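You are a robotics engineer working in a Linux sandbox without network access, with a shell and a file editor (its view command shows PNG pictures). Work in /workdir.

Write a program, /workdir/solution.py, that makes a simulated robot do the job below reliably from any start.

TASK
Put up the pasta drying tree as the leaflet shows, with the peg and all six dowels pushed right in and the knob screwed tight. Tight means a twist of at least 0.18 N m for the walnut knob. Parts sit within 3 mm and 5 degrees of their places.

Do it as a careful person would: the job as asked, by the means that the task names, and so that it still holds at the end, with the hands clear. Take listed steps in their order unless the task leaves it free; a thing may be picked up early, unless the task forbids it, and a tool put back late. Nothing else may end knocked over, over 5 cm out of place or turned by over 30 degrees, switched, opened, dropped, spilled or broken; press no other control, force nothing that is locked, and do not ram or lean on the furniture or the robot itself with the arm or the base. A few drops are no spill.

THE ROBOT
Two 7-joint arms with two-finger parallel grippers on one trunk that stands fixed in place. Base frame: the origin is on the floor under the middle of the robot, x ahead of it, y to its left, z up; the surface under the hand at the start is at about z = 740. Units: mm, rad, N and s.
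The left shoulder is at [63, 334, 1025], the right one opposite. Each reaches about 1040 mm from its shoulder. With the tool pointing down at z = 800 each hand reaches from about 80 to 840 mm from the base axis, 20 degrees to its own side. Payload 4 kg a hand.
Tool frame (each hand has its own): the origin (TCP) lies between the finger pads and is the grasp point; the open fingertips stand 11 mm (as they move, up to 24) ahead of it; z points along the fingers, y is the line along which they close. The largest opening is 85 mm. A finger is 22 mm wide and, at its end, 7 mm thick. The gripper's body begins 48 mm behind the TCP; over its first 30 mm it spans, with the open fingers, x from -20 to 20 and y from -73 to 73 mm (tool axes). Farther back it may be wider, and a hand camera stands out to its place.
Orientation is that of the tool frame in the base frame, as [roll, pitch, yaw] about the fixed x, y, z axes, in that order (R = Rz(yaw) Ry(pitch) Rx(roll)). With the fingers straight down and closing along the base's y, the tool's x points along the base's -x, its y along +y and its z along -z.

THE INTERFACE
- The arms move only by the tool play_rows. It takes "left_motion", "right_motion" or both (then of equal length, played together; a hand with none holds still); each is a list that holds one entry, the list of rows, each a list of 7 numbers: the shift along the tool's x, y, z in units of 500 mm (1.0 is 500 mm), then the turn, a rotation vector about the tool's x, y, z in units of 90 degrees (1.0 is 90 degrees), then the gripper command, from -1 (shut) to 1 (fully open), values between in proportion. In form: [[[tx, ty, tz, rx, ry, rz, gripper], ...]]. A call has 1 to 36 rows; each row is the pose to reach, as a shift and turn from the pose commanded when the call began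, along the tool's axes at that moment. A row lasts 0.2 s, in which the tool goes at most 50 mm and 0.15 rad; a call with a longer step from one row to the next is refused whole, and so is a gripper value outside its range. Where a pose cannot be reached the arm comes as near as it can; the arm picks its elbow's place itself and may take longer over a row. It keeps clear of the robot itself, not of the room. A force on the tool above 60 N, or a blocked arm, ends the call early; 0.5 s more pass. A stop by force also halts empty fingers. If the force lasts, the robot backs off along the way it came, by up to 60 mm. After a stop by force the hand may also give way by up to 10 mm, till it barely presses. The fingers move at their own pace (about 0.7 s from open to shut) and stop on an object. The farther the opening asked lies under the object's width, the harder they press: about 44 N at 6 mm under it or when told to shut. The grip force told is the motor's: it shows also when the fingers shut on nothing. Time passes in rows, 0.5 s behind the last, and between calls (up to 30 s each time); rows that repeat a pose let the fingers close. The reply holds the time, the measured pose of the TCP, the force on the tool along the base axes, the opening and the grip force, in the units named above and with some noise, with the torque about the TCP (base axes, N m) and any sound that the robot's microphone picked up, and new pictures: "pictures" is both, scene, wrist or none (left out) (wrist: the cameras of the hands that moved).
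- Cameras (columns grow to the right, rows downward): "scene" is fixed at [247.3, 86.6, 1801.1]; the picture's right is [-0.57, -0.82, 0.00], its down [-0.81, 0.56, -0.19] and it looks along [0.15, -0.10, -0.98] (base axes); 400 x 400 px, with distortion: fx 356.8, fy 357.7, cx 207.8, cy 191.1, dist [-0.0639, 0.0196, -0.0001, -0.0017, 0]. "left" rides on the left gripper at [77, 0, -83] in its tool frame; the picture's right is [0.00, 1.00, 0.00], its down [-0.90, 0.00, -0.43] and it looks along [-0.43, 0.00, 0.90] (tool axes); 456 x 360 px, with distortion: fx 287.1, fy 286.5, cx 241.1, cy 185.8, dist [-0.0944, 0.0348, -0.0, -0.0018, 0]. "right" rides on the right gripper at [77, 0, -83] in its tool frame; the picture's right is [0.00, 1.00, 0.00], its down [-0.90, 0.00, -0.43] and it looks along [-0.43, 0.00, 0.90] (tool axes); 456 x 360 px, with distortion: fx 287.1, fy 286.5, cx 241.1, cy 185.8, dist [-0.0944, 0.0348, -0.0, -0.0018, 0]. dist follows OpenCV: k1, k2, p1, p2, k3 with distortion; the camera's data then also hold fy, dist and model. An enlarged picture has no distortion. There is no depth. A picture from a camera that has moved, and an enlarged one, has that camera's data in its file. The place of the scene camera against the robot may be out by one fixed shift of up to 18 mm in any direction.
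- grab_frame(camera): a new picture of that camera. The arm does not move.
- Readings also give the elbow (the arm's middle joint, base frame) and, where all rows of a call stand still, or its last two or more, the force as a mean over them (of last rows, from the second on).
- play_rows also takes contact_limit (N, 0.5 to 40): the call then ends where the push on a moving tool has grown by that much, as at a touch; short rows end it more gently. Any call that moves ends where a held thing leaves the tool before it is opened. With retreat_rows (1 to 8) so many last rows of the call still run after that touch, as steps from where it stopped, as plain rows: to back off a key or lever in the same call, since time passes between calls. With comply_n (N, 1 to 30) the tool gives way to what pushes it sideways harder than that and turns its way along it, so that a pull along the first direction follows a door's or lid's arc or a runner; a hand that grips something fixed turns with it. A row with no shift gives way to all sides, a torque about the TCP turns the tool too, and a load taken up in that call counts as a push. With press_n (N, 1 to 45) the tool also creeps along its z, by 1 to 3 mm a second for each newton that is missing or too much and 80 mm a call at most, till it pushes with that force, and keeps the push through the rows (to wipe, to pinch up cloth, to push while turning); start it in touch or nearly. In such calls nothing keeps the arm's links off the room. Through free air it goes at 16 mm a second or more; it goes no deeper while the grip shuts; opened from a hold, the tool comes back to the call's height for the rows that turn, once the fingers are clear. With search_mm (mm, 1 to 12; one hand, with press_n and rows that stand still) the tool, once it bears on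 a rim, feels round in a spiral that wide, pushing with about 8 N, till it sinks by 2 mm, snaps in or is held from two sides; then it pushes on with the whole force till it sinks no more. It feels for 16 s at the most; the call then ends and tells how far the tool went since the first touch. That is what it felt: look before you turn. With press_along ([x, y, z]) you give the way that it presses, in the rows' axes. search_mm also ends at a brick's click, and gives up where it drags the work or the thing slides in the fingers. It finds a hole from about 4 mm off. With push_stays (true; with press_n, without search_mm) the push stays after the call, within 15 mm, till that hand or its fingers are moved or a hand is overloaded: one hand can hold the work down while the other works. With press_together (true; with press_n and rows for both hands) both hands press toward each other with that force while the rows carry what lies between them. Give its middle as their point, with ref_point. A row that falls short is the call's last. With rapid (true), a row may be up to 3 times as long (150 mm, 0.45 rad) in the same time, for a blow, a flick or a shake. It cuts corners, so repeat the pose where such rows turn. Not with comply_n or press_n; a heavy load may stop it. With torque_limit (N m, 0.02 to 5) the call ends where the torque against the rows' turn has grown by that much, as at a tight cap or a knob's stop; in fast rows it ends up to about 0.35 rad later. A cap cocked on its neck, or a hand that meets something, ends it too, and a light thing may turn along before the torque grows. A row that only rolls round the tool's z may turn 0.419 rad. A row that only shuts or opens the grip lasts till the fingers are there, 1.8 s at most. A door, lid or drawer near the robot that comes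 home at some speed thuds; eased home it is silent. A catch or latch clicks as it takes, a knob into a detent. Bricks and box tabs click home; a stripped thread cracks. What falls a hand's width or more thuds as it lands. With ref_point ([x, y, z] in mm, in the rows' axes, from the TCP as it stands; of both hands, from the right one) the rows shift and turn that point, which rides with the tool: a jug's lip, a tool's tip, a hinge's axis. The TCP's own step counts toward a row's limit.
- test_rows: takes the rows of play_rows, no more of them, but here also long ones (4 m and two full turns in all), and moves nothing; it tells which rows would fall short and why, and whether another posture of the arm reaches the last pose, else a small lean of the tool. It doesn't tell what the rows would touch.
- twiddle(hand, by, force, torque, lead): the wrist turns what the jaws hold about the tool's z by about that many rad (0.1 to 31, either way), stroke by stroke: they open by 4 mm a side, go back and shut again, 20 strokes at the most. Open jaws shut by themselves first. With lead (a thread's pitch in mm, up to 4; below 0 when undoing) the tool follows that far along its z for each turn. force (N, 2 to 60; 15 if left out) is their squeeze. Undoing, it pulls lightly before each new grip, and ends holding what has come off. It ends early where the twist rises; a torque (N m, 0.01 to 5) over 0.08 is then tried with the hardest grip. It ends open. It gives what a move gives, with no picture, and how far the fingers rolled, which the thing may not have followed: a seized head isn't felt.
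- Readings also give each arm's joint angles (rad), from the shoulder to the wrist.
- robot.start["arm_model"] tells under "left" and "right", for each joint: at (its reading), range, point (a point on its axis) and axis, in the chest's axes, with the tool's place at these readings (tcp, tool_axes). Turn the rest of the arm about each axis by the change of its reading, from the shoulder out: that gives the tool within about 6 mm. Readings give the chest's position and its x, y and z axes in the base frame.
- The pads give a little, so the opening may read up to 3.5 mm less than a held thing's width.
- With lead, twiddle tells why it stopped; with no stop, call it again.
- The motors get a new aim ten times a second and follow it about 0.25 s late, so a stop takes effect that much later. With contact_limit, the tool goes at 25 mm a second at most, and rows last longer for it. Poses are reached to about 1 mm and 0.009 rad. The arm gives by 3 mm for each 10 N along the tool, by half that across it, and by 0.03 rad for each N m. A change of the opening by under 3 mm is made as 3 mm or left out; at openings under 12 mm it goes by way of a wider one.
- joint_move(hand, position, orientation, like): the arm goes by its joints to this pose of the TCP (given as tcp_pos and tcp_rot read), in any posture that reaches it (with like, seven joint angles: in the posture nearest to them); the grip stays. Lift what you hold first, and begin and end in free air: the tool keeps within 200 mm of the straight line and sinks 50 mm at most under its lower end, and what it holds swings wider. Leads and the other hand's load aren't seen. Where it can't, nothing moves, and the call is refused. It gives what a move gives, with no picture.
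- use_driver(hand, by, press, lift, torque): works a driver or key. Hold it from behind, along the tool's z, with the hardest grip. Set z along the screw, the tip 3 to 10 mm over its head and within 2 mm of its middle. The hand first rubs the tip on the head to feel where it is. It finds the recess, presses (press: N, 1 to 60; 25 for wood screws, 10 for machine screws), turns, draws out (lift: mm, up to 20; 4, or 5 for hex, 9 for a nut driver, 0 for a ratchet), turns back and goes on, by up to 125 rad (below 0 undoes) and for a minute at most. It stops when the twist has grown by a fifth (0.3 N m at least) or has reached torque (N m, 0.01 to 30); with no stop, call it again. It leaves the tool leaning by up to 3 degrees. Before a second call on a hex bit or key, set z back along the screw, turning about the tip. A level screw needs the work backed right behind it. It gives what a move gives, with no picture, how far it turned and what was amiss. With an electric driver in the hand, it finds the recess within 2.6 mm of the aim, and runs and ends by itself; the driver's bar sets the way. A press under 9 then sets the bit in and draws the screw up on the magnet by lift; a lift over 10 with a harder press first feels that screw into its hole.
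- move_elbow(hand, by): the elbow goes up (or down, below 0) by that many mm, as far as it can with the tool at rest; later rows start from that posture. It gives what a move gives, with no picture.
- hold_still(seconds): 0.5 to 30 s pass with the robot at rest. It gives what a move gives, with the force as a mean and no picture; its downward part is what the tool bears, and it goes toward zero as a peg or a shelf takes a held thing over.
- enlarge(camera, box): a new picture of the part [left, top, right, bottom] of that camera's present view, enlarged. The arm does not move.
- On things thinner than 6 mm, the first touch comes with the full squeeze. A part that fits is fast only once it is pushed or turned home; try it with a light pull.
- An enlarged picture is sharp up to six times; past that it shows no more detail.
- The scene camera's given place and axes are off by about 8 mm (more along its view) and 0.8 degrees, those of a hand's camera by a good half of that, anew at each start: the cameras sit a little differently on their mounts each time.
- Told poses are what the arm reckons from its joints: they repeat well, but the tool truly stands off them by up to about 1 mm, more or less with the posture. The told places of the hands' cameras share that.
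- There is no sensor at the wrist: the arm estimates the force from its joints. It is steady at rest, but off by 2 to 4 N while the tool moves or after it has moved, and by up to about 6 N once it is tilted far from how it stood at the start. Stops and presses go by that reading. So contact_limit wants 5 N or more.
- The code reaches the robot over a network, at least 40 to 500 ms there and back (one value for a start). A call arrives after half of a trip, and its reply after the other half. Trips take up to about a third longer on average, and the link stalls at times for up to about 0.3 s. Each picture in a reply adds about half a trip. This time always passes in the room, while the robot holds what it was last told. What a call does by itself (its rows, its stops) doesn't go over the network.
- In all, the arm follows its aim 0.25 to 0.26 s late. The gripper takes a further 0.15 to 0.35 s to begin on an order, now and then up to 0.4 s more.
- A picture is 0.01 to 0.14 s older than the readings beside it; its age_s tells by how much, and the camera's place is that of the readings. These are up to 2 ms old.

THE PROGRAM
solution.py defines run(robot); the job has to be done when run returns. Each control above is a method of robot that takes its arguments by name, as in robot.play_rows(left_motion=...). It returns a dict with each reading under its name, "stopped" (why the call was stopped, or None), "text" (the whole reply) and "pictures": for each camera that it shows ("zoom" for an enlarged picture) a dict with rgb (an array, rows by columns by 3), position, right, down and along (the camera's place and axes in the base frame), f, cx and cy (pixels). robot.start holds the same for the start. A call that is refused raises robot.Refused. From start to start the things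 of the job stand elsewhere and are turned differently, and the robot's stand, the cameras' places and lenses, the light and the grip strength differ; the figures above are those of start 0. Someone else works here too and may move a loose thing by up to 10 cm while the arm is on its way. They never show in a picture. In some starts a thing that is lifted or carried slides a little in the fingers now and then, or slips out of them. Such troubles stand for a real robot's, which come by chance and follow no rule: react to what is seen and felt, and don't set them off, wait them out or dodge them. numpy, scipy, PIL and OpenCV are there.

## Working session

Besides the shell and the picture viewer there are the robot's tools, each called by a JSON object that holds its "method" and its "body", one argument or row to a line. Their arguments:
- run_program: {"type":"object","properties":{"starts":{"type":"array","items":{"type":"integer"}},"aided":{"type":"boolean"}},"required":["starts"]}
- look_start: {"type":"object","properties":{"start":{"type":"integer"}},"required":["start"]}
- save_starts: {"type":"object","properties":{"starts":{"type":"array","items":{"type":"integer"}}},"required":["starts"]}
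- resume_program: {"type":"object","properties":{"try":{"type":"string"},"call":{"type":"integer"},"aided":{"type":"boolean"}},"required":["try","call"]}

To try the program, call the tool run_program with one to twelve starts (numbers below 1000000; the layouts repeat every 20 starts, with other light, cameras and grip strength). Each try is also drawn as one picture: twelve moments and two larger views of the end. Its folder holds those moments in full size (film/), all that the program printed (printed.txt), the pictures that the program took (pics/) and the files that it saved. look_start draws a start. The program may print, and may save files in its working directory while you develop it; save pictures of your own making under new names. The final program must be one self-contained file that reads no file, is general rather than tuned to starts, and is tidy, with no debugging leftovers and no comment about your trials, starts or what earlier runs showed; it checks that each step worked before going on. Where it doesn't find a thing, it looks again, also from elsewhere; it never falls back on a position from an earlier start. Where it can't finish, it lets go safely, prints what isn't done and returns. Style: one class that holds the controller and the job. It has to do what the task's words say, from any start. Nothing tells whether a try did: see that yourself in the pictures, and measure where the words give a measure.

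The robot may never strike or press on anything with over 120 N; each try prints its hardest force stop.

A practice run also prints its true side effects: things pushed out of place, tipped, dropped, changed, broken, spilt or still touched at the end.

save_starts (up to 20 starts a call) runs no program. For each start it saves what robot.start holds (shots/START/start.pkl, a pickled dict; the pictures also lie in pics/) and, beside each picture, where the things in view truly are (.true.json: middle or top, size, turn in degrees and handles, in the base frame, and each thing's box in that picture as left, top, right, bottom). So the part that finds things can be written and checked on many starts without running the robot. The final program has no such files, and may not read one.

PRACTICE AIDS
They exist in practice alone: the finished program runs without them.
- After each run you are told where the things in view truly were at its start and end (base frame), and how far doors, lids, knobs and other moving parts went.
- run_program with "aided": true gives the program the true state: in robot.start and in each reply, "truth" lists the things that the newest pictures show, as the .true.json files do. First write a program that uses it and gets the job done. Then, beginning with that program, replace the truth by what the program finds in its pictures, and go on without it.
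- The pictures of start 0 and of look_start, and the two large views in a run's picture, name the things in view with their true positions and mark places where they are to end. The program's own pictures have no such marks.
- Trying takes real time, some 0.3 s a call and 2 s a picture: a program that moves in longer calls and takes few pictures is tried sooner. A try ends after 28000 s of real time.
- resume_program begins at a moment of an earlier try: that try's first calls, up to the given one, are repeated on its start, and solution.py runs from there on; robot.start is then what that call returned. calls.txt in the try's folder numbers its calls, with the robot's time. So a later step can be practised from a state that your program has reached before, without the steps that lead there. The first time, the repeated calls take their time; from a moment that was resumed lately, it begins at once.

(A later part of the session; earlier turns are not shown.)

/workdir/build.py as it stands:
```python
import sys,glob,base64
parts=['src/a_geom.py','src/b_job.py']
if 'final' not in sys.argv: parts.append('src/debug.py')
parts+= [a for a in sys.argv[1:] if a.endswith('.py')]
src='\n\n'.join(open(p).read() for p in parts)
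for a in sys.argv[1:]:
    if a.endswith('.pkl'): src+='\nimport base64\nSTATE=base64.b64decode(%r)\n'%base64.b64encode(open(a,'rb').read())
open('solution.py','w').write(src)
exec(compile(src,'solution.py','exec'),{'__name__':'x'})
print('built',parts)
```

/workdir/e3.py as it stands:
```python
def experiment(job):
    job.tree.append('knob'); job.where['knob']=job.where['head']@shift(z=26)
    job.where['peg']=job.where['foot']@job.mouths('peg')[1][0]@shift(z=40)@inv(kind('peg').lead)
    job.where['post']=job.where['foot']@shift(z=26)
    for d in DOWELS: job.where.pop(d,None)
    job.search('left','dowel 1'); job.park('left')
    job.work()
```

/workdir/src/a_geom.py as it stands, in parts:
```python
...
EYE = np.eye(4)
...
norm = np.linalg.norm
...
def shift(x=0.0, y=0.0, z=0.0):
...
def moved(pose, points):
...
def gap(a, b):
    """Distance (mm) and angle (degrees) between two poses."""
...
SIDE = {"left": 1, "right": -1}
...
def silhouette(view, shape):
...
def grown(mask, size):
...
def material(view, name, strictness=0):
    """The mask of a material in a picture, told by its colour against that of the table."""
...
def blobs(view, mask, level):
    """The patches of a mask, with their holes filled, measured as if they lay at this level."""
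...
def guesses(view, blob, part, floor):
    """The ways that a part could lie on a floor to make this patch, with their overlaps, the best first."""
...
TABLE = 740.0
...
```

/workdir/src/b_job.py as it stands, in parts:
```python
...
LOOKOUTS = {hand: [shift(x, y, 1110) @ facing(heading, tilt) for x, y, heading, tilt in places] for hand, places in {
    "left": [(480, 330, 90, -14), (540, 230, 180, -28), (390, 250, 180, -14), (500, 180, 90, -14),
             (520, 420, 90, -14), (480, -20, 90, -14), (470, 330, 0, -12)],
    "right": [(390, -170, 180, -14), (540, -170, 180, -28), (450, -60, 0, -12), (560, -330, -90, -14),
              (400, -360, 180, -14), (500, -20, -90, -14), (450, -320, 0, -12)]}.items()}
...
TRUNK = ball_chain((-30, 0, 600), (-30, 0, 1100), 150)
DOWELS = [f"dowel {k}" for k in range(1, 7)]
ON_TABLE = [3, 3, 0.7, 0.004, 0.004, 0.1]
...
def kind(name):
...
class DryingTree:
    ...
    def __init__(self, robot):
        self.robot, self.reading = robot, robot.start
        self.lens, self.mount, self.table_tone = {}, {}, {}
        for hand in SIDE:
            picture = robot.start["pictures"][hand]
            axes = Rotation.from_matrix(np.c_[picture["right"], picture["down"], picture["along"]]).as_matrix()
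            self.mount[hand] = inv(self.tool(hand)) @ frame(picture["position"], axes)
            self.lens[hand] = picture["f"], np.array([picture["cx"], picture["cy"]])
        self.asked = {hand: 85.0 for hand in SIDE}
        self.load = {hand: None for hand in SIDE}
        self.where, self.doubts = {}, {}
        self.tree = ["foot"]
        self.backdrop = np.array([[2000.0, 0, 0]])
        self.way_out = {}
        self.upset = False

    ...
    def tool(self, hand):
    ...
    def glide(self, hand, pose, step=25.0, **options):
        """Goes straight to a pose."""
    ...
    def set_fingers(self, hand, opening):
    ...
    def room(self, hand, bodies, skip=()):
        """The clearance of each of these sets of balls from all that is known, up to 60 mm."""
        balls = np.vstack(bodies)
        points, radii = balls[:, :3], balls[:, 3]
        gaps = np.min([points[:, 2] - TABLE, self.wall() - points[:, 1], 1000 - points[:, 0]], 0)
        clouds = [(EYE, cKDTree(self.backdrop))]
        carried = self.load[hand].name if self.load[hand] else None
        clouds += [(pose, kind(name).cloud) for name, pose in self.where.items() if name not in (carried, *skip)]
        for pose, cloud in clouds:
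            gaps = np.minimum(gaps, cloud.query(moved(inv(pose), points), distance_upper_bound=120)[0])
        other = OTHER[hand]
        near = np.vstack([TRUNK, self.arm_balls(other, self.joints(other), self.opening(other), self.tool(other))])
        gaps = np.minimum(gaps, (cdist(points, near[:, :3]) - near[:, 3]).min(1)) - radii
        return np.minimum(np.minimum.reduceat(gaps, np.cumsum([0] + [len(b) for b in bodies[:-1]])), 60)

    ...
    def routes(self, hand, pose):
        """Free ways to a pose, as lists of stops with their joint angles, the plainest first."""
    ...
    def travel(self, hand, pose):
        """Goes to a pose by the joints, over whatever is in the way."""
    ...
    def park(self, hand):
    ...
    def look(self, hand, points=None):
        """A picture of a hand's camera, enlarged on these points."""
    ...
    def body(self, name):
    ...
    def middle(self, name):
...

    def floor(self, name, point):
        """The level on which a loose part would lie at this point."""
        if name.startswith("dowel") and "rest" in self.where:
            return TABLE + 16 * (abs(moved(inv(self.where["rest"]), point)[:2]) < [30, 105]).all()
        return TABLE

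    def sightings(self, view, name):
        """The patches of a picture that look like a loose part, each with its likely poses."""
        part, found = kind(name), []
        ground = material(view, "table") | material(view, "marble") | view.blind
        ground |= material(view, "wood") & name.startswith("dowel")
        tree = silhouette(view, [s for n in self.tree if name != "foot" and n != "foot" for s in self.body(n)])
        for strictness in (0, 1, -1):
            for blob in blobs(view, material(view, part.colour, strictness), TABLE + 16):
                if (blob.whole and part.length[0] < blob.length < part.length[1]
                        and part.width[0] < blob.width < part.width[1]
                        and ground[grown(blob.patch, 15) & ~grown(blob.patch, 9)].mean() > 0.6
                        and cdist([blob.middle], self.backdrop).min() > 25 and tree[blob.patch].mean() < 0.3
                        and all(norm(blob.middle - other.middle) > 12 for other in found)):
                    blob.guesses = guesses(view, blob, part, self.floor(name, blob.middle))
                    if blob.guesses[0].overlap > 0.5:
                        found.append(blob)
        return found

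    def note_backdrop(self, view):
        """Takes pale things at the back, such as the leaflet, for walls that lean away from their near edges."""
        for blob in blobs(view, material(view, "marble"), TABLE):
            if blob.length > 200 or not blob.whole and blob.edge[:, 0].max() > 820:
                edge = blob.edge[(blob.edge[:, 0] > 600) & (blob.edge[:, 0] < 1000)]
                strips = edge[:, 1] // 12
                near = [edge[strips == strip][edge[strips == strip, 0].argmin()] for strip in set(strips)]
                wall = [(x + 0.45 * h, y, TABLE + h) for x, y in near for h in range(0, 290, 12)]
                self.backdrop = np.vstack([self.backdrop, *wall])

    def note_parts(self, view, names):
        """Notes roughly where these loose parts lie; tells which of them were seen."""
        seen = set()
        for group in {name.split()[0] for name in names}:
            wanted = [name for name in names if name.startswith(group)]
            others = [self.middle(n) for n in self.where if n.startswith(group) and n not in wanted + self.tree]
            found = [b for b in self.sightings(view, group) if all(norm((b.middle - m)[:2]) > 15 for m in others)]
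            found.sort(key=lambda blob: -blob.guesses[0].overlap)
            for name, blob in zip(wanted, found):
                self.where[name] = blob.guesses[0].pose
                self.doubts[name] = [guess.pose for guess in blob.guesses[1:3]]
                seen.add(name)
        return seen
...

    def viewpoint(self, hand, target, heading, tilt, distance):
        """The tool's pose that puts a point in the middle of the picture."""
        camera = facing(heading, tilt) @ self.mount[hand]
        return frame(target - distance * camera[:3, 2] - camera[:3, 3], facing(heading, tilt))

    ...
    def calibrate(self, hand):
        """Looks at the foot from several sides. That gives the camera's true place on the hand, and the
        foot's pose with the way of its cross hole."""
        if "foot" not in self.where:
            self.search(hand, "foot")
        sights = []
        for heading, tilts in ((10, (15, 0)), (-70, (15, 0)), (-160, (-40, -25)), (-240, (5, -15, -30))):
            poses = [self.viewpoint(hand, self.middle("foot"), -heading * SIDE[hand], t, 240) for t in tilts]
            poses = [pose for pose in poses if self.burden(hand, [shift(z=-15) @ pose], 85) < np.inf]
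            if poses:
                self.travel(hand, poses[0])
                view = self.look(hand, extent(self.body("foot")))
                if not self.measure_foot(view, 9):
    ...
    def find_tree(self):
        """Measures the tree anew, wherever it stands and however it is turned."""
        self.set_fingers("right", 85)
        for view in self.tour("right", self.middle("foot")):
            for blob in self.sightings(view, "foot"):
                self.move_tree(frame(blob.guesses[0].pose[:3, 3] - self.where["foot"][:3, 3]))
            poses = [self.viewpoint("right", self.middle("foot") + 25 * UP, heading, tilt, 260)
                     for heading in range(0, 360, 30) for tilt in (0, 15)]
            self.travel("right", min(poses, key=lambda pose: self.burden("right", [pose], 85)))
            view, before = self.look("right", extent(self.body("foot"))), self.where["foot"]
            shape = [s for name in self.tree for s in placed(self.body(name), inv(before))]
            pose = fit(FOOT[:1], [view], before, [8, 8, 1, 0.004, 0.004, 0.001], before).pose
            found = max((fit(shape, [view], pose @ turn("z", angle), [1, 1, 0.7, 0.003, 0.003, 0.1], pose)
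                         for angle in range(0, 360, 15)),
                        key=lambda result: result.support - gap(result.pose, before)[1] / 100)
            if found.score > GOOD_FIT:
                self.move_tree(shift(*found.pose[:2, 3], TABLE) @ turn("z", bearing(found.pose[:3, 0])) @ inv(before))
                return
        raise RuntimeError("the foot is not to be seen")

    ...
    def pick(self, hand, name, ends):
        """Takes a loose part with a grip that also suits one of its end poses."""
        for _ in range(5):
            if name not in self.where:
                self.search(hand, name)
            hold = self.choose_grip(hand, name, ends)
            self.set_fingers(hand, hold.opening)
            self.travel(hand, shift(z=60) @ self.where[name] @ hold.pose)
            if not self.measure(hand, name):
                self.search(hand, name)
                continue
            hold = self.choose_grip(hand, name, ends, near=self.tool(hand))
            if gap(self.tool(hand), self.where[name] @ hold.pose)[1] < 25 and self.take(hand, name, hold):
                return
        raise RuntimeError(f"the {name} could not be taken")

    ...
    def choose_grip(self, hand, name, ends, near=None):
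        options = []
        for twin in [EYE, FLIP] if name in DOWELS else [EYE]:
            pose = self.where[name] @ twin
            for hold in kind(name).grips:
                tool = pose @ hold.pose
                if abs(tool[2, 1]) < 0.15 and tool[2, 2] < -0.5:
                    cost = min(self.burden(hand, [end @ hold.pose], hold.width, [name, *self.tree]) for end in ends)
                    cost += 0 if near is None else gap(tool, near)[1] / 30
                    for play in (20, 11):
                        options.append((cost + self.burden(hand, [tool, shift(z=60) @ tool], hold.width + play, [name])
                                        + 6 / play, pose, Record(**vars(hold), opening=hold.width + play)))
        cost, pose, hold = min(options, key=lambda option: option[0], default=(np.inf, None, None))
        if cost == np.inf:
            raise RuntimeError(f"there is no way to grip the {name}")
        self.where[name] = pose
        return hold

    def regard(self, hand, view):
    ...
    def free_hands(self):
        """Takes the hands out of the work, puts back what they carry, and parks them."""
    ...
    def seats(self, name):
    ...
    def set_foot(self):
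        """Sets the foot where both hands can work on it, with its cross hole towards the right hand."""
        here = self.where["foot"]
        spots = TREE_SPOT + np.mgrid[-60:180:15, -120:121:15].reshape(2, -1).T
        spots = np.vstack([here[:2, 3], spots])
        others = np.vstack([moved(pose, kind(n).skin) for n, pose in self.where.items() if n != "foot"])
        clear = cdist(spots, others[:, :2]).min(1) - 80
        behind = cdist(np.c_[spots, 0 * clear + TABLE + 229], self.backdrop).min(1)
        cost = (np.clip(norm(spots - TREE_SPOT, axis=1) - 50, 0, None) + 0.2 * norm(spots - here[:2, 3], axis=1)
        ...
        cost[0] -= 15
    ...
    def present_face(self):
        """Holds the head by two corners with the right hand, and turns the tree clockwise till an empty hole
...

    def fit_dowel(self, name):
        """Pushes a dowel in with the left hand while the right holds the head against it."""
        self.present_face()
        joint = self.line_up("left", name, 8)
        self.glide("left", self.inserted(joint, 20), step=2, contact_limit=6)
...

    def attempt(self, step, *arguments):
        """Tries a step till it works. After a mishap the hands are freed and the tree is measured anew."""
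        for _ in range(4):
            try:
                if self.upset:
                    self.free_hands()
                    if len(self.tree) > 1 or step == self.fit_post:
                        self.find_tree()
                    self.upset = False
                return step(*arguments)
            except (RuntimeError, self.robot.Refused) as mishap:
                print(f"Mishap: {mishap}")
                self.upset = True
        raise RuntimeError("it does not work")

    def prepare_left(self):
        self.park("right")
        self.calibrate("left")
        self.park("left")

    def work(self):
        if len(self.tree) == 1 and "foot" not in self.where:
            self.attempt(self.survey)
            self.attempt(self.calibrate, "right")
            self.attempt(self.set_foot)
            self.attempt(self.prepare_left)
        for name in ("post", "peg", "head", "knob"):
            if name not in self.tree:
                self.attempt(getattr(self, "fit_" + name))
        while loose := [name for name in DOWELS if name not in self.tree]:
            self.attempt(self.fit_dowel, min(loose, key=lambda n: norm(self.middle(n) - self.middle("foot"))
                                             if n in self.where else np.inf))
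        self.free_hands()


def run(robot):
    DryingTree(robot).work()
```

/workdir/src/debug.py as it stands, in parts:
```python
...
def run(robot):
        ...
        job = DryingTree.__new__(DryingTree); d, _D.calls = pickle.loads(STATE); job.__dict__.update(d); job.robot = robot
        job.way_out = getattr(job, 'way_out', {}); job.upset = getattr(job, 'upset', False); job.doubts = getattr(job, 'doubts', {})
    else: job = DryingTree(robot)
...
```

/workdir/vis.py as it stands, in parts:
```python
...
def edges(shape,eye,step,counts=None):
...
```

View /workdir/view/a.png

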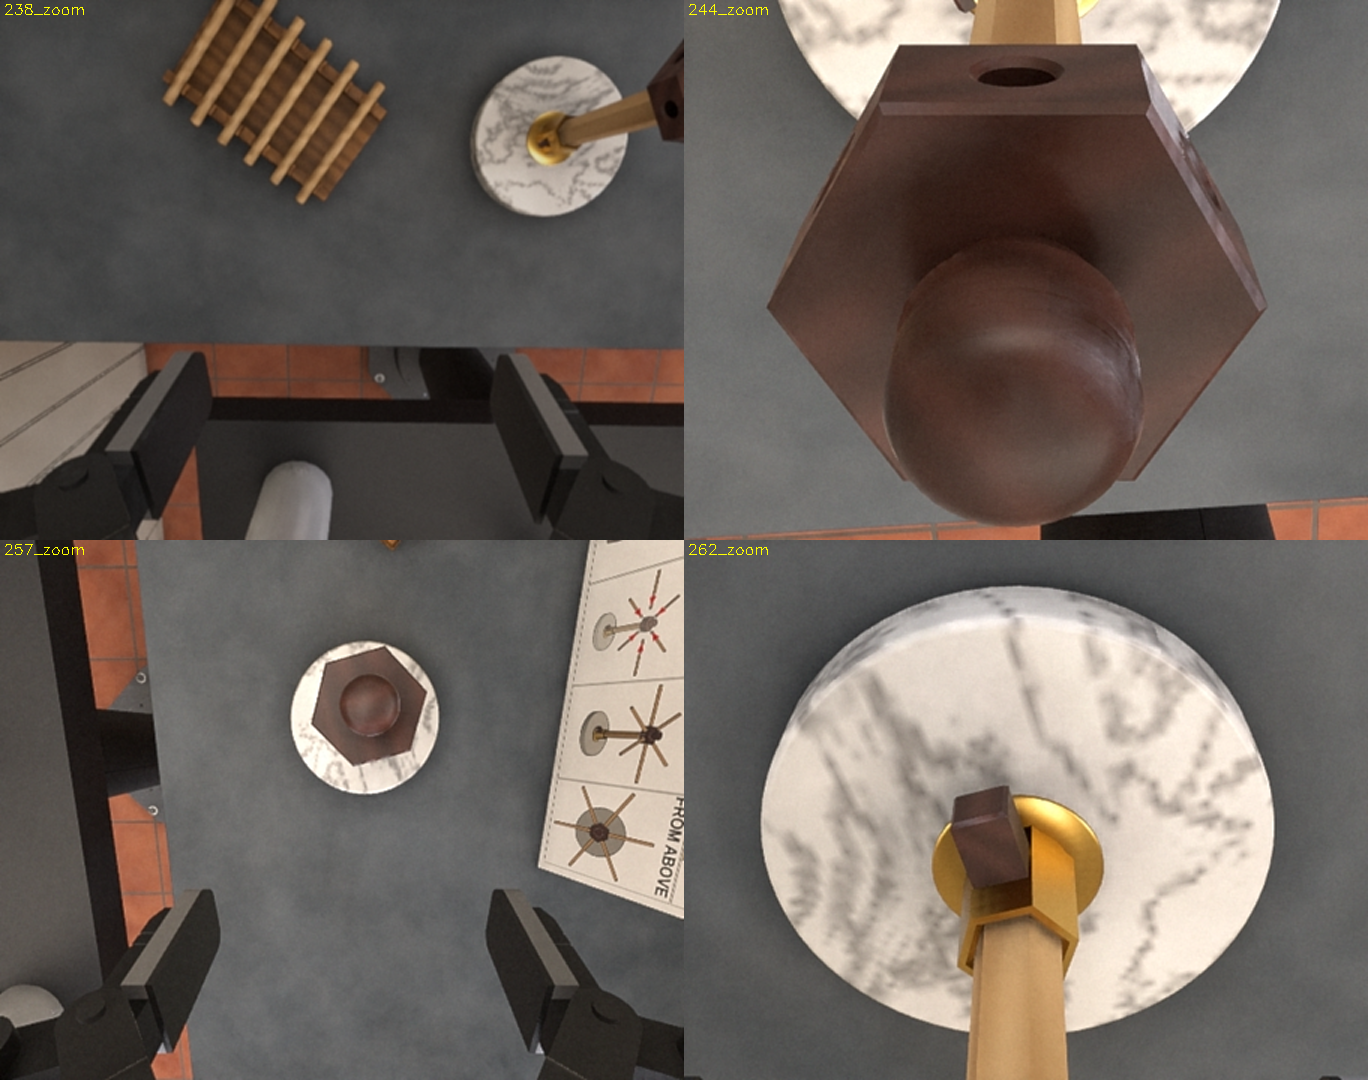

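```bash
cd /workdir && python3 - <<'E'
a=open('src/a_geom.py').read(); b=open('src/b_job.py').read()
i=b.index('    def floor('); k=b.index('    def viewpoint')
b=b[:i]+'''    def sightings(self, view, name):
        """The patches of a picture that look like a loose part, each with its likely poses."""
        part, found = kind(name), []
        rest = material(view, "wood") & name.startswith("dowel")
        ground = material(view, "table") | material(view, "marble") | view.blind | rest
        tree = silhouette(view, [s for n in self.tree[1:] if name != "foot" for s in self.body(n)])
        for strictness in (0, 1, -1):
            for blob in blobs(view, material(view, part.colour, strictness), TABLE + 16):
                if (blob.whole and part.length[0] < blob.length < part.length[1]
                        and part.width[0] < blob.width < part.width[1]
                        and self.backdrop.query(blob.middle)[0] > 25 and tree[blob.patch].mean() < 0.3
                        and all(norm(blob.middle - other.middle) > 12 for other in found)):
                    around = grown(blob.patch, 15) & ~grown(blob.patch, 7)
                    blob.guesses = guesses(view, blob, part, TABLE + 16 * (rest[around].mean() > 0.15))
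                    if ground[around].mean() > 0.6 and blob.guesses[0].overlap > 0.5:
                        found.append(blob)
        return sorted(found, key=lambda blob: -blob.guesses[0].overlap)

    def note_backdrop(self, view):
        """Takes pale things at the back, such as the leaflet, for walls that lean away from their near edges."""
        for blob in blobs(view, material(view, "marble"), TABLE):
            if blob.length > 200 or not blob.whole and blob.edge[:, 0].max() > 820:
                edge = blob.edge[(blob.edge[:, 0] > 600) & (blob.edge[:, 0] < 1000)]
                strips = edge[:, 1] // 12
                near = [edge[strips == strip][edge[strips == strip, 0].argmin()] for strip in set(strips)]
                wall = [(x + 0.45 * h, y, TABLE + h) for x, y in near for h in range(0, 290, 12)]
                self.backdrop = cKDTree(np.vstack([self.backdrop.data, *wall]))

    def note_parts(self, view, names):
        """Notes roughly where these loose parts lie; tells which of them were seen."""
        seen = set()
        for group in {name.split()[0] for name in names}:
            wanted = sorted(name for name in names if name.startswith(group))
            others = [self.middle(n) for n in self.where if n.startswith(group) and n not in wanted + self.tree]
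            found = [b for b in self.sightings(view, group) if all(norm((b.middle - m)[:2]) > 20 for m in others)]
            for name, blob in zip(wanted, found):
                self.where[name] = blob.guesses[0].pose
                self.doubts[name] = [guess.pose for guess in blob.guesses[1:3]]
                seen.add(name)
        return seen

    def tour(self, hand, near=None):
        """Pictures from one lookout after another; if a point is given, those that look towards it come first."""
        def distance(lookout):
            return 0 if near is None else norm(moved(lookout @ self.mount[hand], [0, 0, 450])[:2] - near[:2])

        self.set_fingers(hand, 85)
        for lookout in sorted(LOOKOUTS[hand], key=distance):
            if next(self.routes(hand, lookout), None):
                self.travel(hand, lookout)
                yield self.look(hand)

    def search(self, hand, names, near=None):
        """Looks from one place after another till these loose parts are seen, and forgets those that are not."""
        missing = {name for name in names if name not in self.tree}
        for count, view in enumerate(self.tour(hand, near) if missing else []):
            if not self.tree:
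                self.note_backdrop(view)
            missing -= self.note_parts(view, missing)
            if not missing and (count or near is not None):
                break
        self.where = {name: pose for name, pose in self.where.items() if name not in missing}

    def survey(self):
        for hand, names in (("left", ["rest", *DOWELS]), ("right", STACK)):
            self.search(hand, names)
            self.park(hand)

    def find(self, hand, name):
        """Looks for a part that is not where it was."""
        last = name if name in self.where else "foot"
        self.search(hand, ["rest", *DOWELS] if name in DOWELS else [name],
                    self.middle(last) if last in self.where else None)
        if name not in self.where:
            raise RuntimeError(f"the {name} is not to be seen")

'''+b[k:]
b=b.replace('self.search(hand, name)\n','self.find(hand, name)\n').replace('self.search(hand, "foot")','self.find(hand, "foot")')
b=b.replace('DOWELS = [f"dowel','STACK = ["foot", "post", "peg", "head", "knob"]\nDOWELS = [f"dowel')
b=b.replace('self.tree = ["foot"]','self.tree = []')
b=b.replace('self.backdrop = np.array([[2000.0, 0, 0]])','self.backdrop = cKDTree([[2000.0, 0, 0]])')
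b=b.replace('clouds = [(EYE, cKDTree(self.backdrop))]','clouds = [(EYE, self.backdrop)]')
b=b.replace('behind = cdist(np.c_[spots, 0 * clear + TABLE + 229], self.backdrop).min(1)','behind = self.backdrop.query(np.c_[spots, 0 * clear + TABLE + 229])[0]')
b=b.replace('''        self.set_fingers("right", 85)
        for view in self.tour("right", self.middle("foot")):''','''        for view in self.tour("right", self.middle("foot")):''')
i=b.index('    def attempt('); k=b.index('def run(')
b=b[:i]+'''    def attempt(self, step, *arguments):
        """Tries a step till it works. After a mishap the hands are freed and everything is looked for anew."""
        for _ in range(4):
            try:
                if self.upset:
                    self.free_hands()
                    if self.tree:
                        self.find_tree()
                    self.survey()
                    self.upset = False
                return step(*arguments)
            except (RuntimeError, self.robot.Refused) as mishap:
                print(f"Mishap: {mishap}")
                self.upset = True
        raise RuntimeError("it does not work")

    def begin(self):
        for hand in SIDE:
            self.glide(hand, shift(z=1120 - self.tool(hand)[2, 3]) @ self.tool(hand))
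        self.survey()

    def fit_foot(self):
        self.calibrate("right")
        self.set_foot()
        self.park("right")
        self.calibrate("left")
        self.park("left")
        self.tree.append("foot")

    def work(self):
        if not self.tree:
            self.attempt(self.begin)
        for name in STACK:
            while name not in self.tree:
                self.attempt(getattr(self, "fit_" + name))
        while any(name not in self.tree for name in DOWELS):
            self.attempt(self.fit_dowel)
        self.free_hands()


'''+b[k:]
b=b.replace('''    def fit_dowel(self, name):
        """Pushes a dowel in with the left hand while the right holds the head against it."""
        self.present_face()
''','''    def next_dowel(self):
        """Of the loose dowels that can be gripped, the one nearest to the tree."""
        loose = [name for name in DOWELS if name not in self.tree]
        known = sorted((n for n in loose if n in self.where), key=lambda n: norm(self.middle(n) - self.middle("foot")))
        return next((n for n in known if self.choose_grip("left", n, self.seats(n))), (known + loose)[0])

    def fit_dowel(self):
        """Pushes a dowel in with the left hand while the right holds the head against it."""
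        self.present_face()
        name = self.next_dowel()
''')
b=b.replace('''        if cost == np.inf:
            raise RuntimeError(f"there is no way to grip the {name}")
        self.where[name] = pose
        return hold
''','''        if cost < np.inf:
            self.where[name] = pose
            return hold
''')
b=b.replace('''            hold = self.choose_grip(hand, name, ends)
            self.set_fingers''','''            hold = self.choose_grip(hand, name, ends)
            if not hold:
                raise RuntimeError(f"there is no way to grip the {name}")
            self.set_fingers''')
b=b.replace("            if gap(self.tool(hand), self.where[name] @ hold.pose)[1] < 25 and","            if hold and gap(self.tool(hand), self.where[name] @ hold.pose)[1] < 25 and")
open('src/a_geom.py','w').write(a); open('src/b_job.py','w').write(b)
d=open('src/debug.py').read()
d=d.replace("job.way_out = getattr","job.backdrop = job.backdrop if isinstance(job.backdrop, cKDTree) else cKDTree(job.backdrop); job.way_out = getattr")
open('src/debug.py','w').write(d)
E
sed -i "s/job.search('left','dowel 1'); job.park('left')/job.survey()/" e3.py
python3 build.py e3.py runs/011_start7/state_191_end.pkl
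```

```text
built ['src/a_geom.py', 'src/b_job.py', 'src/debug.py', 'e3.py']
```

{"method": "resume_program", "body": {
  "try": "011_start7",
  "call": 191
}}

```text
start 7: the program ran to its end; ended at 1678 s after 392 calls; force stops 0; side effects: gk tree arm2 is still touched; picture: runs/019_start7/film.png
truly, at the start (base frame, mm): marble foot middle [507.0, 45.0, 773.0], turned 124.0 degrees; beech post middle [582.0, -229.0, 751.0], turned -18.0 degrees; walnut peg middle [331.0, -193.0, 748.0], turned 178.0 degrees; walnut head middle [393.0, -126.0, 753.0], turned 175.0 degrees; beech dowel middle [601.0, 411.0, 761.0], turned -36.0 degrees; beech dowel middle [581.0, 384.0, 761.0], turned -36.0 degrees; beech dowel middle [561.0, 356.0, 761.0], turned -36.0 degrees; beech dowel middle [541.0, 329.0, 761.0], turned -36.0 degrees; beech dowel middle [521.0, 301.0, 761.0], turned -36.0 degrees; beech dowel middle [501.0, 274.0, 761.0], turned -36.0 degrees; walnut knob middle [404.0, -261.0, 754.0], turned -126.0 degrees; dowel rest middle [551.0, 342.0, 750.0], turned -126.0 degrees; leaflet middle [827.0, 79.0, 873.0], turned -94.0 degrees
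truly, at the end (base frame, mm): marble foot middle [555.0, 56.0, 773.0], turned -105.0 degrees; beech post middle [554.0, 56.0, 880.0], turned 76.0 degrees; walnut peg middle [547.0, 58.0, 787.0], turned -106.0 degrees; walnut head middle [553.0, 56.0, 969.0], turned 78.0 degrees; beech dowel middle [602.0, 412.0, 761.0], turned -36.0 degrees; beech dowel middle [582.0, 384.0, 761.0], turned -36.0 degrees; beech dowel middle [469.0, 73.0, 965.0], turned -12.0 degrees; beech dowel middle [527.0, 137.0, 969.0], turned -72.0 degrees; beech dowel middle [610.0, 119.0, 969.0], turned -132.0 degrees; beech dowel middle [636.0, 38.0, 968.0], turned -12.0 degrees; walnut knob middle [552.0, 56.0, 996.0], turned -14.0 degrees; dowel rest middle [551.0, 343.0, 750.0], turned -126.0 degrees; leaflet middle [827.0, 79.0, 873.0], turned -94.0 degrees
calls 578 t 1677.7 tree ['foot', 'post', 'peg', 'head', 'knob', 'dowel 3', 'dowel 2', 'dowel 4', 'dowel 1']
Mishap: the hands were stopped: stopped in row 4 (right hand): the held thing left the tool; the commanded pose is now the measured one
Mishap: the foot is not to be seen
Error RuntimeError('it does not work') [('run', 1410), ('experiment', 1423), ('work', 1308), ('attempt', 1286)]
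```

```bash
cd /workdir; cat > lg.sh <<'E'
#!/bin/bash
# lg.sh run [from-pattern] : compact log
grep -v "^ *#[0-9]* [lr] play" runs/$1*/log.txt | grep -v "> travel\|> let_go" | sed 's/^ *//' | cut -c1-150
E
chmod +x lg.sh; ./lg.sh 019 | head -90
```

```text
> survey() #191
> search(left, ..) #191
seen #195 {'dowel 1': [563.0, 353.0, 761.0], 'dowel 2': [525.0, 297.0, 761.0], 'dowel 3': [502.0, 270.0, 761.0], 'dowel 4': [543.0, 325.0, 761.0], 'do
seen #198 {}
> search(right, ..) #199
> fit_dowel() #199
> present_face() #199
fit #204 head True score 0.82 at [508.2  49.7 969.5] moved [1.1 1.1 0. ] rot [ 0.  -0.   0.2]
> hold_tree(right, [508.1  49.7 983.1], 67) #204
> line_up(left, dowel 3, 8) #208
> pick(left, dowel 3, ..) #208
fit #212 dowel 3 True score 0.94 at [501.2 273.7 760.9] moved [119.7 -85.6  -0. ] rot [   0.    -0.  -179.9]
fit #216 dowel 3 True score 0.84 at [501.2 273.6 761. ] moved [ 0.  -0.2  0.1] rot [-0.  -0.   0.1]
!! refused it found no way there; nothing moved
#219 l join [526.5, 255.2, 924.8] F[0.3, -1.9, -1.8] T[0.26, 0.38, -0.05] op 10.0/38 {'like': [-0.86, 0.44, -1.03, 1.95, -0.28, 0.75, 1.43], 'got': [0
fit #224 dowel 3 True score 0.85 at [480.4 157.  969.6] moved [ 0.2 -0.8 -1.4] rot [ 0.9  0.2 -0.3]
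fit #224 head True score 0.69 at [507.3  49.4 969.3] moved [-0.9 -0.5 -0.1] rot [-0.1  0.1 -0. ]
depth dowel 3 8.3
> squeeze_in(.., 8.318129137686824, 12, 23.220000000000002) #226
squeeze 12 span 128.1 R [509.9  49.  983.1] FR [ 2.7 -9.1  1.5]
squeeze 15 span 128.2 R [510.5  49.1 983.1] FR [  3.6 -11.3   2.2]
squeeze 18 span 128.1 R [511.2  49.  983. ] FR [  3.1 -14.8   2.1]
squeeze 21 span 125.0 R [510.9  49.7 983.1] FR [  3.9 -17.3   2.1]
squeeze 21 span 124.4 R [511.1  50.4 983.1] FR [  3.5 -18.6   3. ]
squeeze 23 span 120.1 R [510.7  51.9 983.1] FR [  3.7 -21.7   3.5]
squeeze 23 span 118.4 R [510.7  52.4 983.1] FR [  4.3 -22.1   3.7]
squeeze 23 span 116.6 R [510.2  52.9 983. ] FR [  4.6 -21.9   3.8]
squeeze 1 span 116.9 R [506.9  53.6 983.3] FR [ 1.6 -2.6  1.3]
fit #239 head True score 0.56 at [506.8  52.4 969.5] moved [ 1.3 -1.3  0.2] rot [-0.1 -0.   0.1]
fit #239 dowel 3 True score 0.89 at [484.7 135.7 969.3] moved [-0.5  1.1  0. ] rot [0.  0.  0.2]
depth dowel 3 17.8
> push_by_end(..) #239
depth dowel 3 17.8
> squeeze_in(.., 17.80458135214485, 21, 42) #245
squeeze 21 span 169.4 R [510.4  52.5 983.1] FR [  3.1 -19.3   2.5]
squeeze 24 span 169.4 R [510.7  52.7 983.1] FR [  4.  -22.7   2.1]
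squeeze 1 span 171.2 R [508.4  51.6 983. ] FR [ 2.7 -0.7  0.2]
fit #255 head True score 0.60 at [508.2  51.3 969.6] moved [ 1.7 -1.4  0. ] rot [ 0.  0. -0.]
fit #255 dowel 3 True score 0.89 at [486.  132.8 969.3] moved [-0.1 -1.8 -0.1] rot [-0.1 -0.   0.6]
depth dowel 3 19.5
> fit_dowel() #258
> present_face() #258
fit #262 head True score 0.82 at [507.5  50.  969.1] moved [-0.7 -1.2 -0.4] rot [0.1 0.1 0.3]
> hold_tree(right, [507.5  50.  982.7], 67) #262
> line_up(left, dowel 2, 8) #266
> pick(left, dowel 2, ..) #266
fit #270 dowel 2 True score 0.95 at [521.3 301.2 760.9] moved [-3.6  4.7 -0.2] rot [0.  0.  0.1]
fit #274 dowel 2 True score 0.85 at [521.1 300.9 761. ] moved [-0.1 -0.2  0.1] rot [-0. -0.  0.]
!! refused it found no way there; nothing moved
#278 l join [497.1, 318.9, 854.2] F[0.6, 3.0, -0.2] T[-0.42, 0.09, -0.2] op 10.0/39 {'like': [-0.87, 0.44, -1.03, 1.95, -0.29, 0.76, 1.42], 'got': [-0
!! refused it found no way there; nothing moved
#278 l join [497.1, 318.9, 854.2] F[0.6, 3.0, -0.2] T[-0.42, 0.09, -0.2] op 10.0/39 {'like': [-0.66, 0.46, -0.61, 2.12, 0.62, 0.18, 0.37], 'got': [-0.
fit #284 dowel 2 True score 0.87 at [479.3 159.3 968.6] moved [ 0.4 -0.4 -0.7] rot [0.6 0.2 0. ]
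fit #284 head True score 0.69 at [506.7  50.6 968.8] moved [-0.8 -0.5 -0.3] rot [-0.1 -0.3  0.1]
depth dowel 2 8.0
> squeeze_in(.., 7.971123675647988, 12, 23.220000000000002) #286
squeeze 12 span 126.6 R [510.   50.3 982.7] FR [ 2.8 -9.9  2.3]
squeeze 12 span 126.6 R [510.   50.3 982.7] FR [ 2.7 -9.8  2.4]
squeeze 15 span 120.6 R [509.6  52.1 982.9] FR [  3.6 -13.    3. ]
squeeze 15 span 118.0 R [509.8  53.4 982.9] FR [  3.3 -14.7   3.9]
squeeze 15 span 117.9 R [509.8  53.5 982.9] FR [  3.3 -14.7   3.9]
squeeze 18 span 115.1 R [509.8  53.9 982.9] FR [  3.8 -18.1   4.2]
squeeze 21 span 115.0 R [510.1  54.  982.9] FR [  3.9 -20.4   4.6]
squeeze 1 span 115.5 R [507.1  54.6 982.9] FR [ 2.4 -3.2  2.4]
fit #298 head True score 0.57 at [505.6  53.6 969.1] moved [ 0.7 -2.   0.3] rot [-0.1 -0.1  0. ]
fit #298 dowel 2 True score 0.90 at [483.7 135.5 968.9] moved [ 0.  -0.2  0. ] rot [ 0.  0. -0.]
depth dowel 2 19.2
> fit_dowel() #301
> present_face() #301
fit #305 head True score 0.79 at [507.6  51.6 969.4] moved [ 2.  -2.   0.3] rot [0.1 0.  1.2]
> hold_tree(right, [507.6  51.6 983. ], 67) #305
> line_up(left, dowel 4, 8) #309
> pick(left, dowel 4, ..) #309
fit #313 dowel 4 True score 0.95 at [541.6 328.7 760.9] moved [-1.7  3.8 -0.1] rot [0.  0.  0.2]
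fit #317 dowel 4 True score 0.86 at [541.2 328.4 761. ] moved [-0.4 -0.3  0. ] rot [ 0.  0. -0.]
fit #324 dowel 4 True score 0.83 at [478.9 161.1 969.6] moved [-0.1  0.1  0. ] rot [-0.  -0.  -0.1]
fit #324 head True score 0.68 at [506.5  51.5 969.3] moved [-1.  -1.  -0.1] rot [-0.2 -0.1  0.1]
depth dowel 4 7.4
> squeeze_in(.., 7.370670470978695, 12, 23.099999999999998) #326
squeeze 12 span 127.7 R [509.8  50.6 983.4] FR [  3.7 -10.    2.4]
squeeze 15 span 127.5 R [510.7  50.7 983.7] FR [  3.8 -11.4   3.1]
squeeze 18 span 124.1 R [510.6  52.1 983.8] FR [  3.8 -16.4   2.4]
squeeze 18 span 123.8 R [510.9  52.1 983.8] FR [  2.9 -16.5   2.5]
squeeze 21 span 117.9 R [510.5  53.9 983.7] FR [  3.9 -18.7   2.4]
squeeze 21 span 114.5 R [510.2  54.8 983.5] FR [  5.  -21.2   2.8]
squeeze 23 span 114.5 R [510.3  55.  983.5] FR [  5.  -23.8   3. ]
squeeze 1 span 114.5 R [506.6  55.6 983.6] FR [ 1.4 -2.4  1. ]
fit #338 head True score 0.58 at [506.   54.6 969.4] moved [ 1.7 -1.8  0.1] rot [-0.  -0.   0.1]
fit #338 dowel 4 True score 0.89 at [483.4 136.2 969.3] moved [ 0.1 -0.3  0.1] rot [ 0.1  0.  -0.1]
depth dowel 4 19.3
```

```bash
cd /workdir && ./lg.sh 019 | sed -n '91,150p' | grep -v "^!! refused\|l join"; grep -n "Mishap" -B12 runs/019*/log.txt | sed -n 1,14p | cut -c1-200
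```

```text
> fit_dowel() #341
> present_face() #341
fit #345 head True score 0.75 at [509.2  54.2 969.5] moved [ 3.2 -0.4  0.1] rot [-0.2  0.4  1.1]
> hold_tree(right, [509.2  54.2 983.1], 67) #345
> line_up(left, dowel 1, 8) #349
> pick(left, dowel 1, ..) #349
fit #356 dowel 1 True score 0.96 at [561.5 355.9 760.9] moved [-1.4  3.3 -0.2] rot [0.  0.  0.1]
fit #360 dowel 1 True score 0.86 at [561.3 356.2 760.8] moved [-0.1  0.3 -0.1] rot [0.  0.  0.1]
fit #370 dowel 1 True score 0.83 at [479.6 162.8 969.4] moved [-0.6  0.1  0.7] rot [-0.1 -0.  -0.4]
fit #370 head True score 0.69 at [507.9  54.2 968.7] moved [-1.2  0.2 -0.5] rot [-0.1 -0.3  0.5]
depth dowel 1 7.5
> squeeze_in(.., 7.458145677271062, 12, 23.16) #372
squeeze 12 span 128.0 R [511.7  52.9 983.6] FR [ 3.8 -9.2  1.5]
squeeze 15 span 127.8 R [512.3  53.3 983.6] FR [  3.9 -12.2   1.9]
squeeze 18 span 127.4 R [512.8  53.1 983.6] FR [  4.3 -15.1   2.4]
squeeze 21 span 127.3 R [513.   53.2 983.6] FR [  5.1 -17.6   2.6]
squeeze 23 span 124.6 R [512.8  54.  983.4] FR [  4.9 -19.2   3. ]
squeeze 23 span 124.1 R [513.   54.1 983.4] FR [  5.  -19.9   3.2]
squeeze 1 span 124.5 R [509.9  54.4 983.7] FR [ 1.6 -0.4  1.9]
fit #383 head True score 0.63 at [508.5  53.4 968.8] moved [ 1.3 -2.   0.1] rot [ 0. -0.  0.]
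fit #383 dowel 1 True score 0.85 at [483.  145.1 968.2] moved [-2.9  9.7 -0.3] rot [-0.2 -0.1  0.1]
depth dowel 1 8.9
> push_by_end(..) #383
depth dowel 1 8.9
> squeeze_in(.., 8.865315531165265, 21, 42) #389
squeeze 21 span 179.8 R [513.2  53.  983.7] FR [  3.8 -19.1   1.7]
squeeze 24 span 176.4 R [513.6  54.1 983.8] FR [  3.8 -21.5   3.2]
squeeze 24 span 176.3 R [513.5  54.4 983.8] FR [  4.2 -22.2   3.3]
squeeze 27 span 174.7 R [513.2  55.  983.6] FR [  4.9 -24.9   3.6]
squeeze 27 span 174.3 R [513.2  55.  983.6] FR [  4.9 -24.7   3.5]
squeeze 30 span 173.6 R [513.7  55.5 983.6] FR [  4.3 -28.1   4.2]
squeeze 33 span 173.1 R [513.9  55.5 983.8] FR [  5.2 -31.2   4.3]
squeeze 36 span 172.1 R [513.8  56.3 983.6] FR [  4.5 -34.6   4.1]
squeeze 39 span 170.5 R [513.8  57.7 983.7] FR [  5.  -37.6   3.9]
squeeze 39 span 165.9 R [515.8  59.2 984.2] FR [  8.4 -36.1   3.5]
!! the hands were stopped: stopped in row 4 (right hand): the held thing left the tool; the commanded pose is now the measured one
!! the hands were stopped: stopped in row 4 (right hand): the held thing left the tool; the commanded pose is now the measured one
!! the hands were stopped: stopped in row 4 (right hand): the held thing left the tool; the commanded pose is now the measured one
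Mishap: the hands were stopped: stopped in row 4 (right hand): the held thing left the tool; the commanded pose is now the measured one
> free_hands() #400
> find_tree() #406
!! the foot is not to be seen
Mishap: the foot is not to be seen
> free_hands() #462
> find_tree() #464
!! the foot is not to be seen
Mishap: the foot is not to be seen
> free_hands() #520
> find_tree() #522
!! the foot is not to be seen
Mishap: the foot is not to be seen
Error RuntimeError('it does not work') [('run', 1410), ('experiment', 1423), ('work', 1308), ('attempt', 1286)]
273-      #396 l play [464.4, 221.4, 981.8] F[-8.0, 34.4, 1.1] T[0.23, 0.41, 0.22] op 0.0/28 {'press_n': 33.0, 'press_together': 1.0, 'ref_point': [0.0, 0.0, 0.0]}
274-      squeeze 33 span 173.1 R [513.9  55.5 983.8] FR [  5.2 -31.2   4.3]
275-      #397 l play [464.4, 221.2, 981.8] F[-8.0, 36.0, 0.9] T[0.21, 0.43, 0.22] op 0.0/29 {'press_n': 36.0, 'press_together': 1.0, 'ref_point': [0.0, 0.0, 0.0]}
276-      squeeze 36 span 172.1 R [513.8  56.3 983.6] FR [  4.5 -34.6   4.1]
277-      #398 l play [461.1, 219.8, 981.6] F[-8.8, 34.3, 0.7] T[0.29, 0.34, 0.19] op 0.0/29 {'press_n': 39.0, 'press_together': 1.0, 'ref_point': [0.0, 0.0, 0.0]}
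278-      squeeze 39 span 170.5 R [513.8  57.7 983.7] FR [  5.  -37.6   3.9]
279-      #399 l play [458.7, 215.0, 981.4] F[-11.7, 32.6, 1.1] T[0.11, 0.5, 0.16] op 0.0/29 {'press_n': 39.0, 'press_together': 1.0, 'ref_point': [0.0, 0.0, 0.0]}
280-      squeeze 39 span 165.9 R [515.8  59.2 984.2] FR [  8.4 -36.1   3.5]
281-      #400 l play [459.7, 203.1, 981.7] F[1.6, -1.1, -1.7] T[0.24, 0.45, 0.03] op 0.0/32 {'press_n': 42.0, 'press_together': 1.0, 'ref_point': [0.0, 0.0, 0.0]} the left wrist leant on something, u
282-      !! the hands were stopped: stopped in row 4 (right hand): the held thing left the tool; the commanded pose is now the measured one
283-    !! the hands were stopped: stopped in row 4 (right hand): the held thing left the tool; the commanded pose is now the measured one
284-  !! the hands were stopped: stopped in row 4 (right hand): the held thing left the tool; the commanded pose is now the measured one
285:Mishap: the hands were stopped: stopped in row 4 (right hand): the held thing left the tool; the commanded pose is now the measured one
--
```

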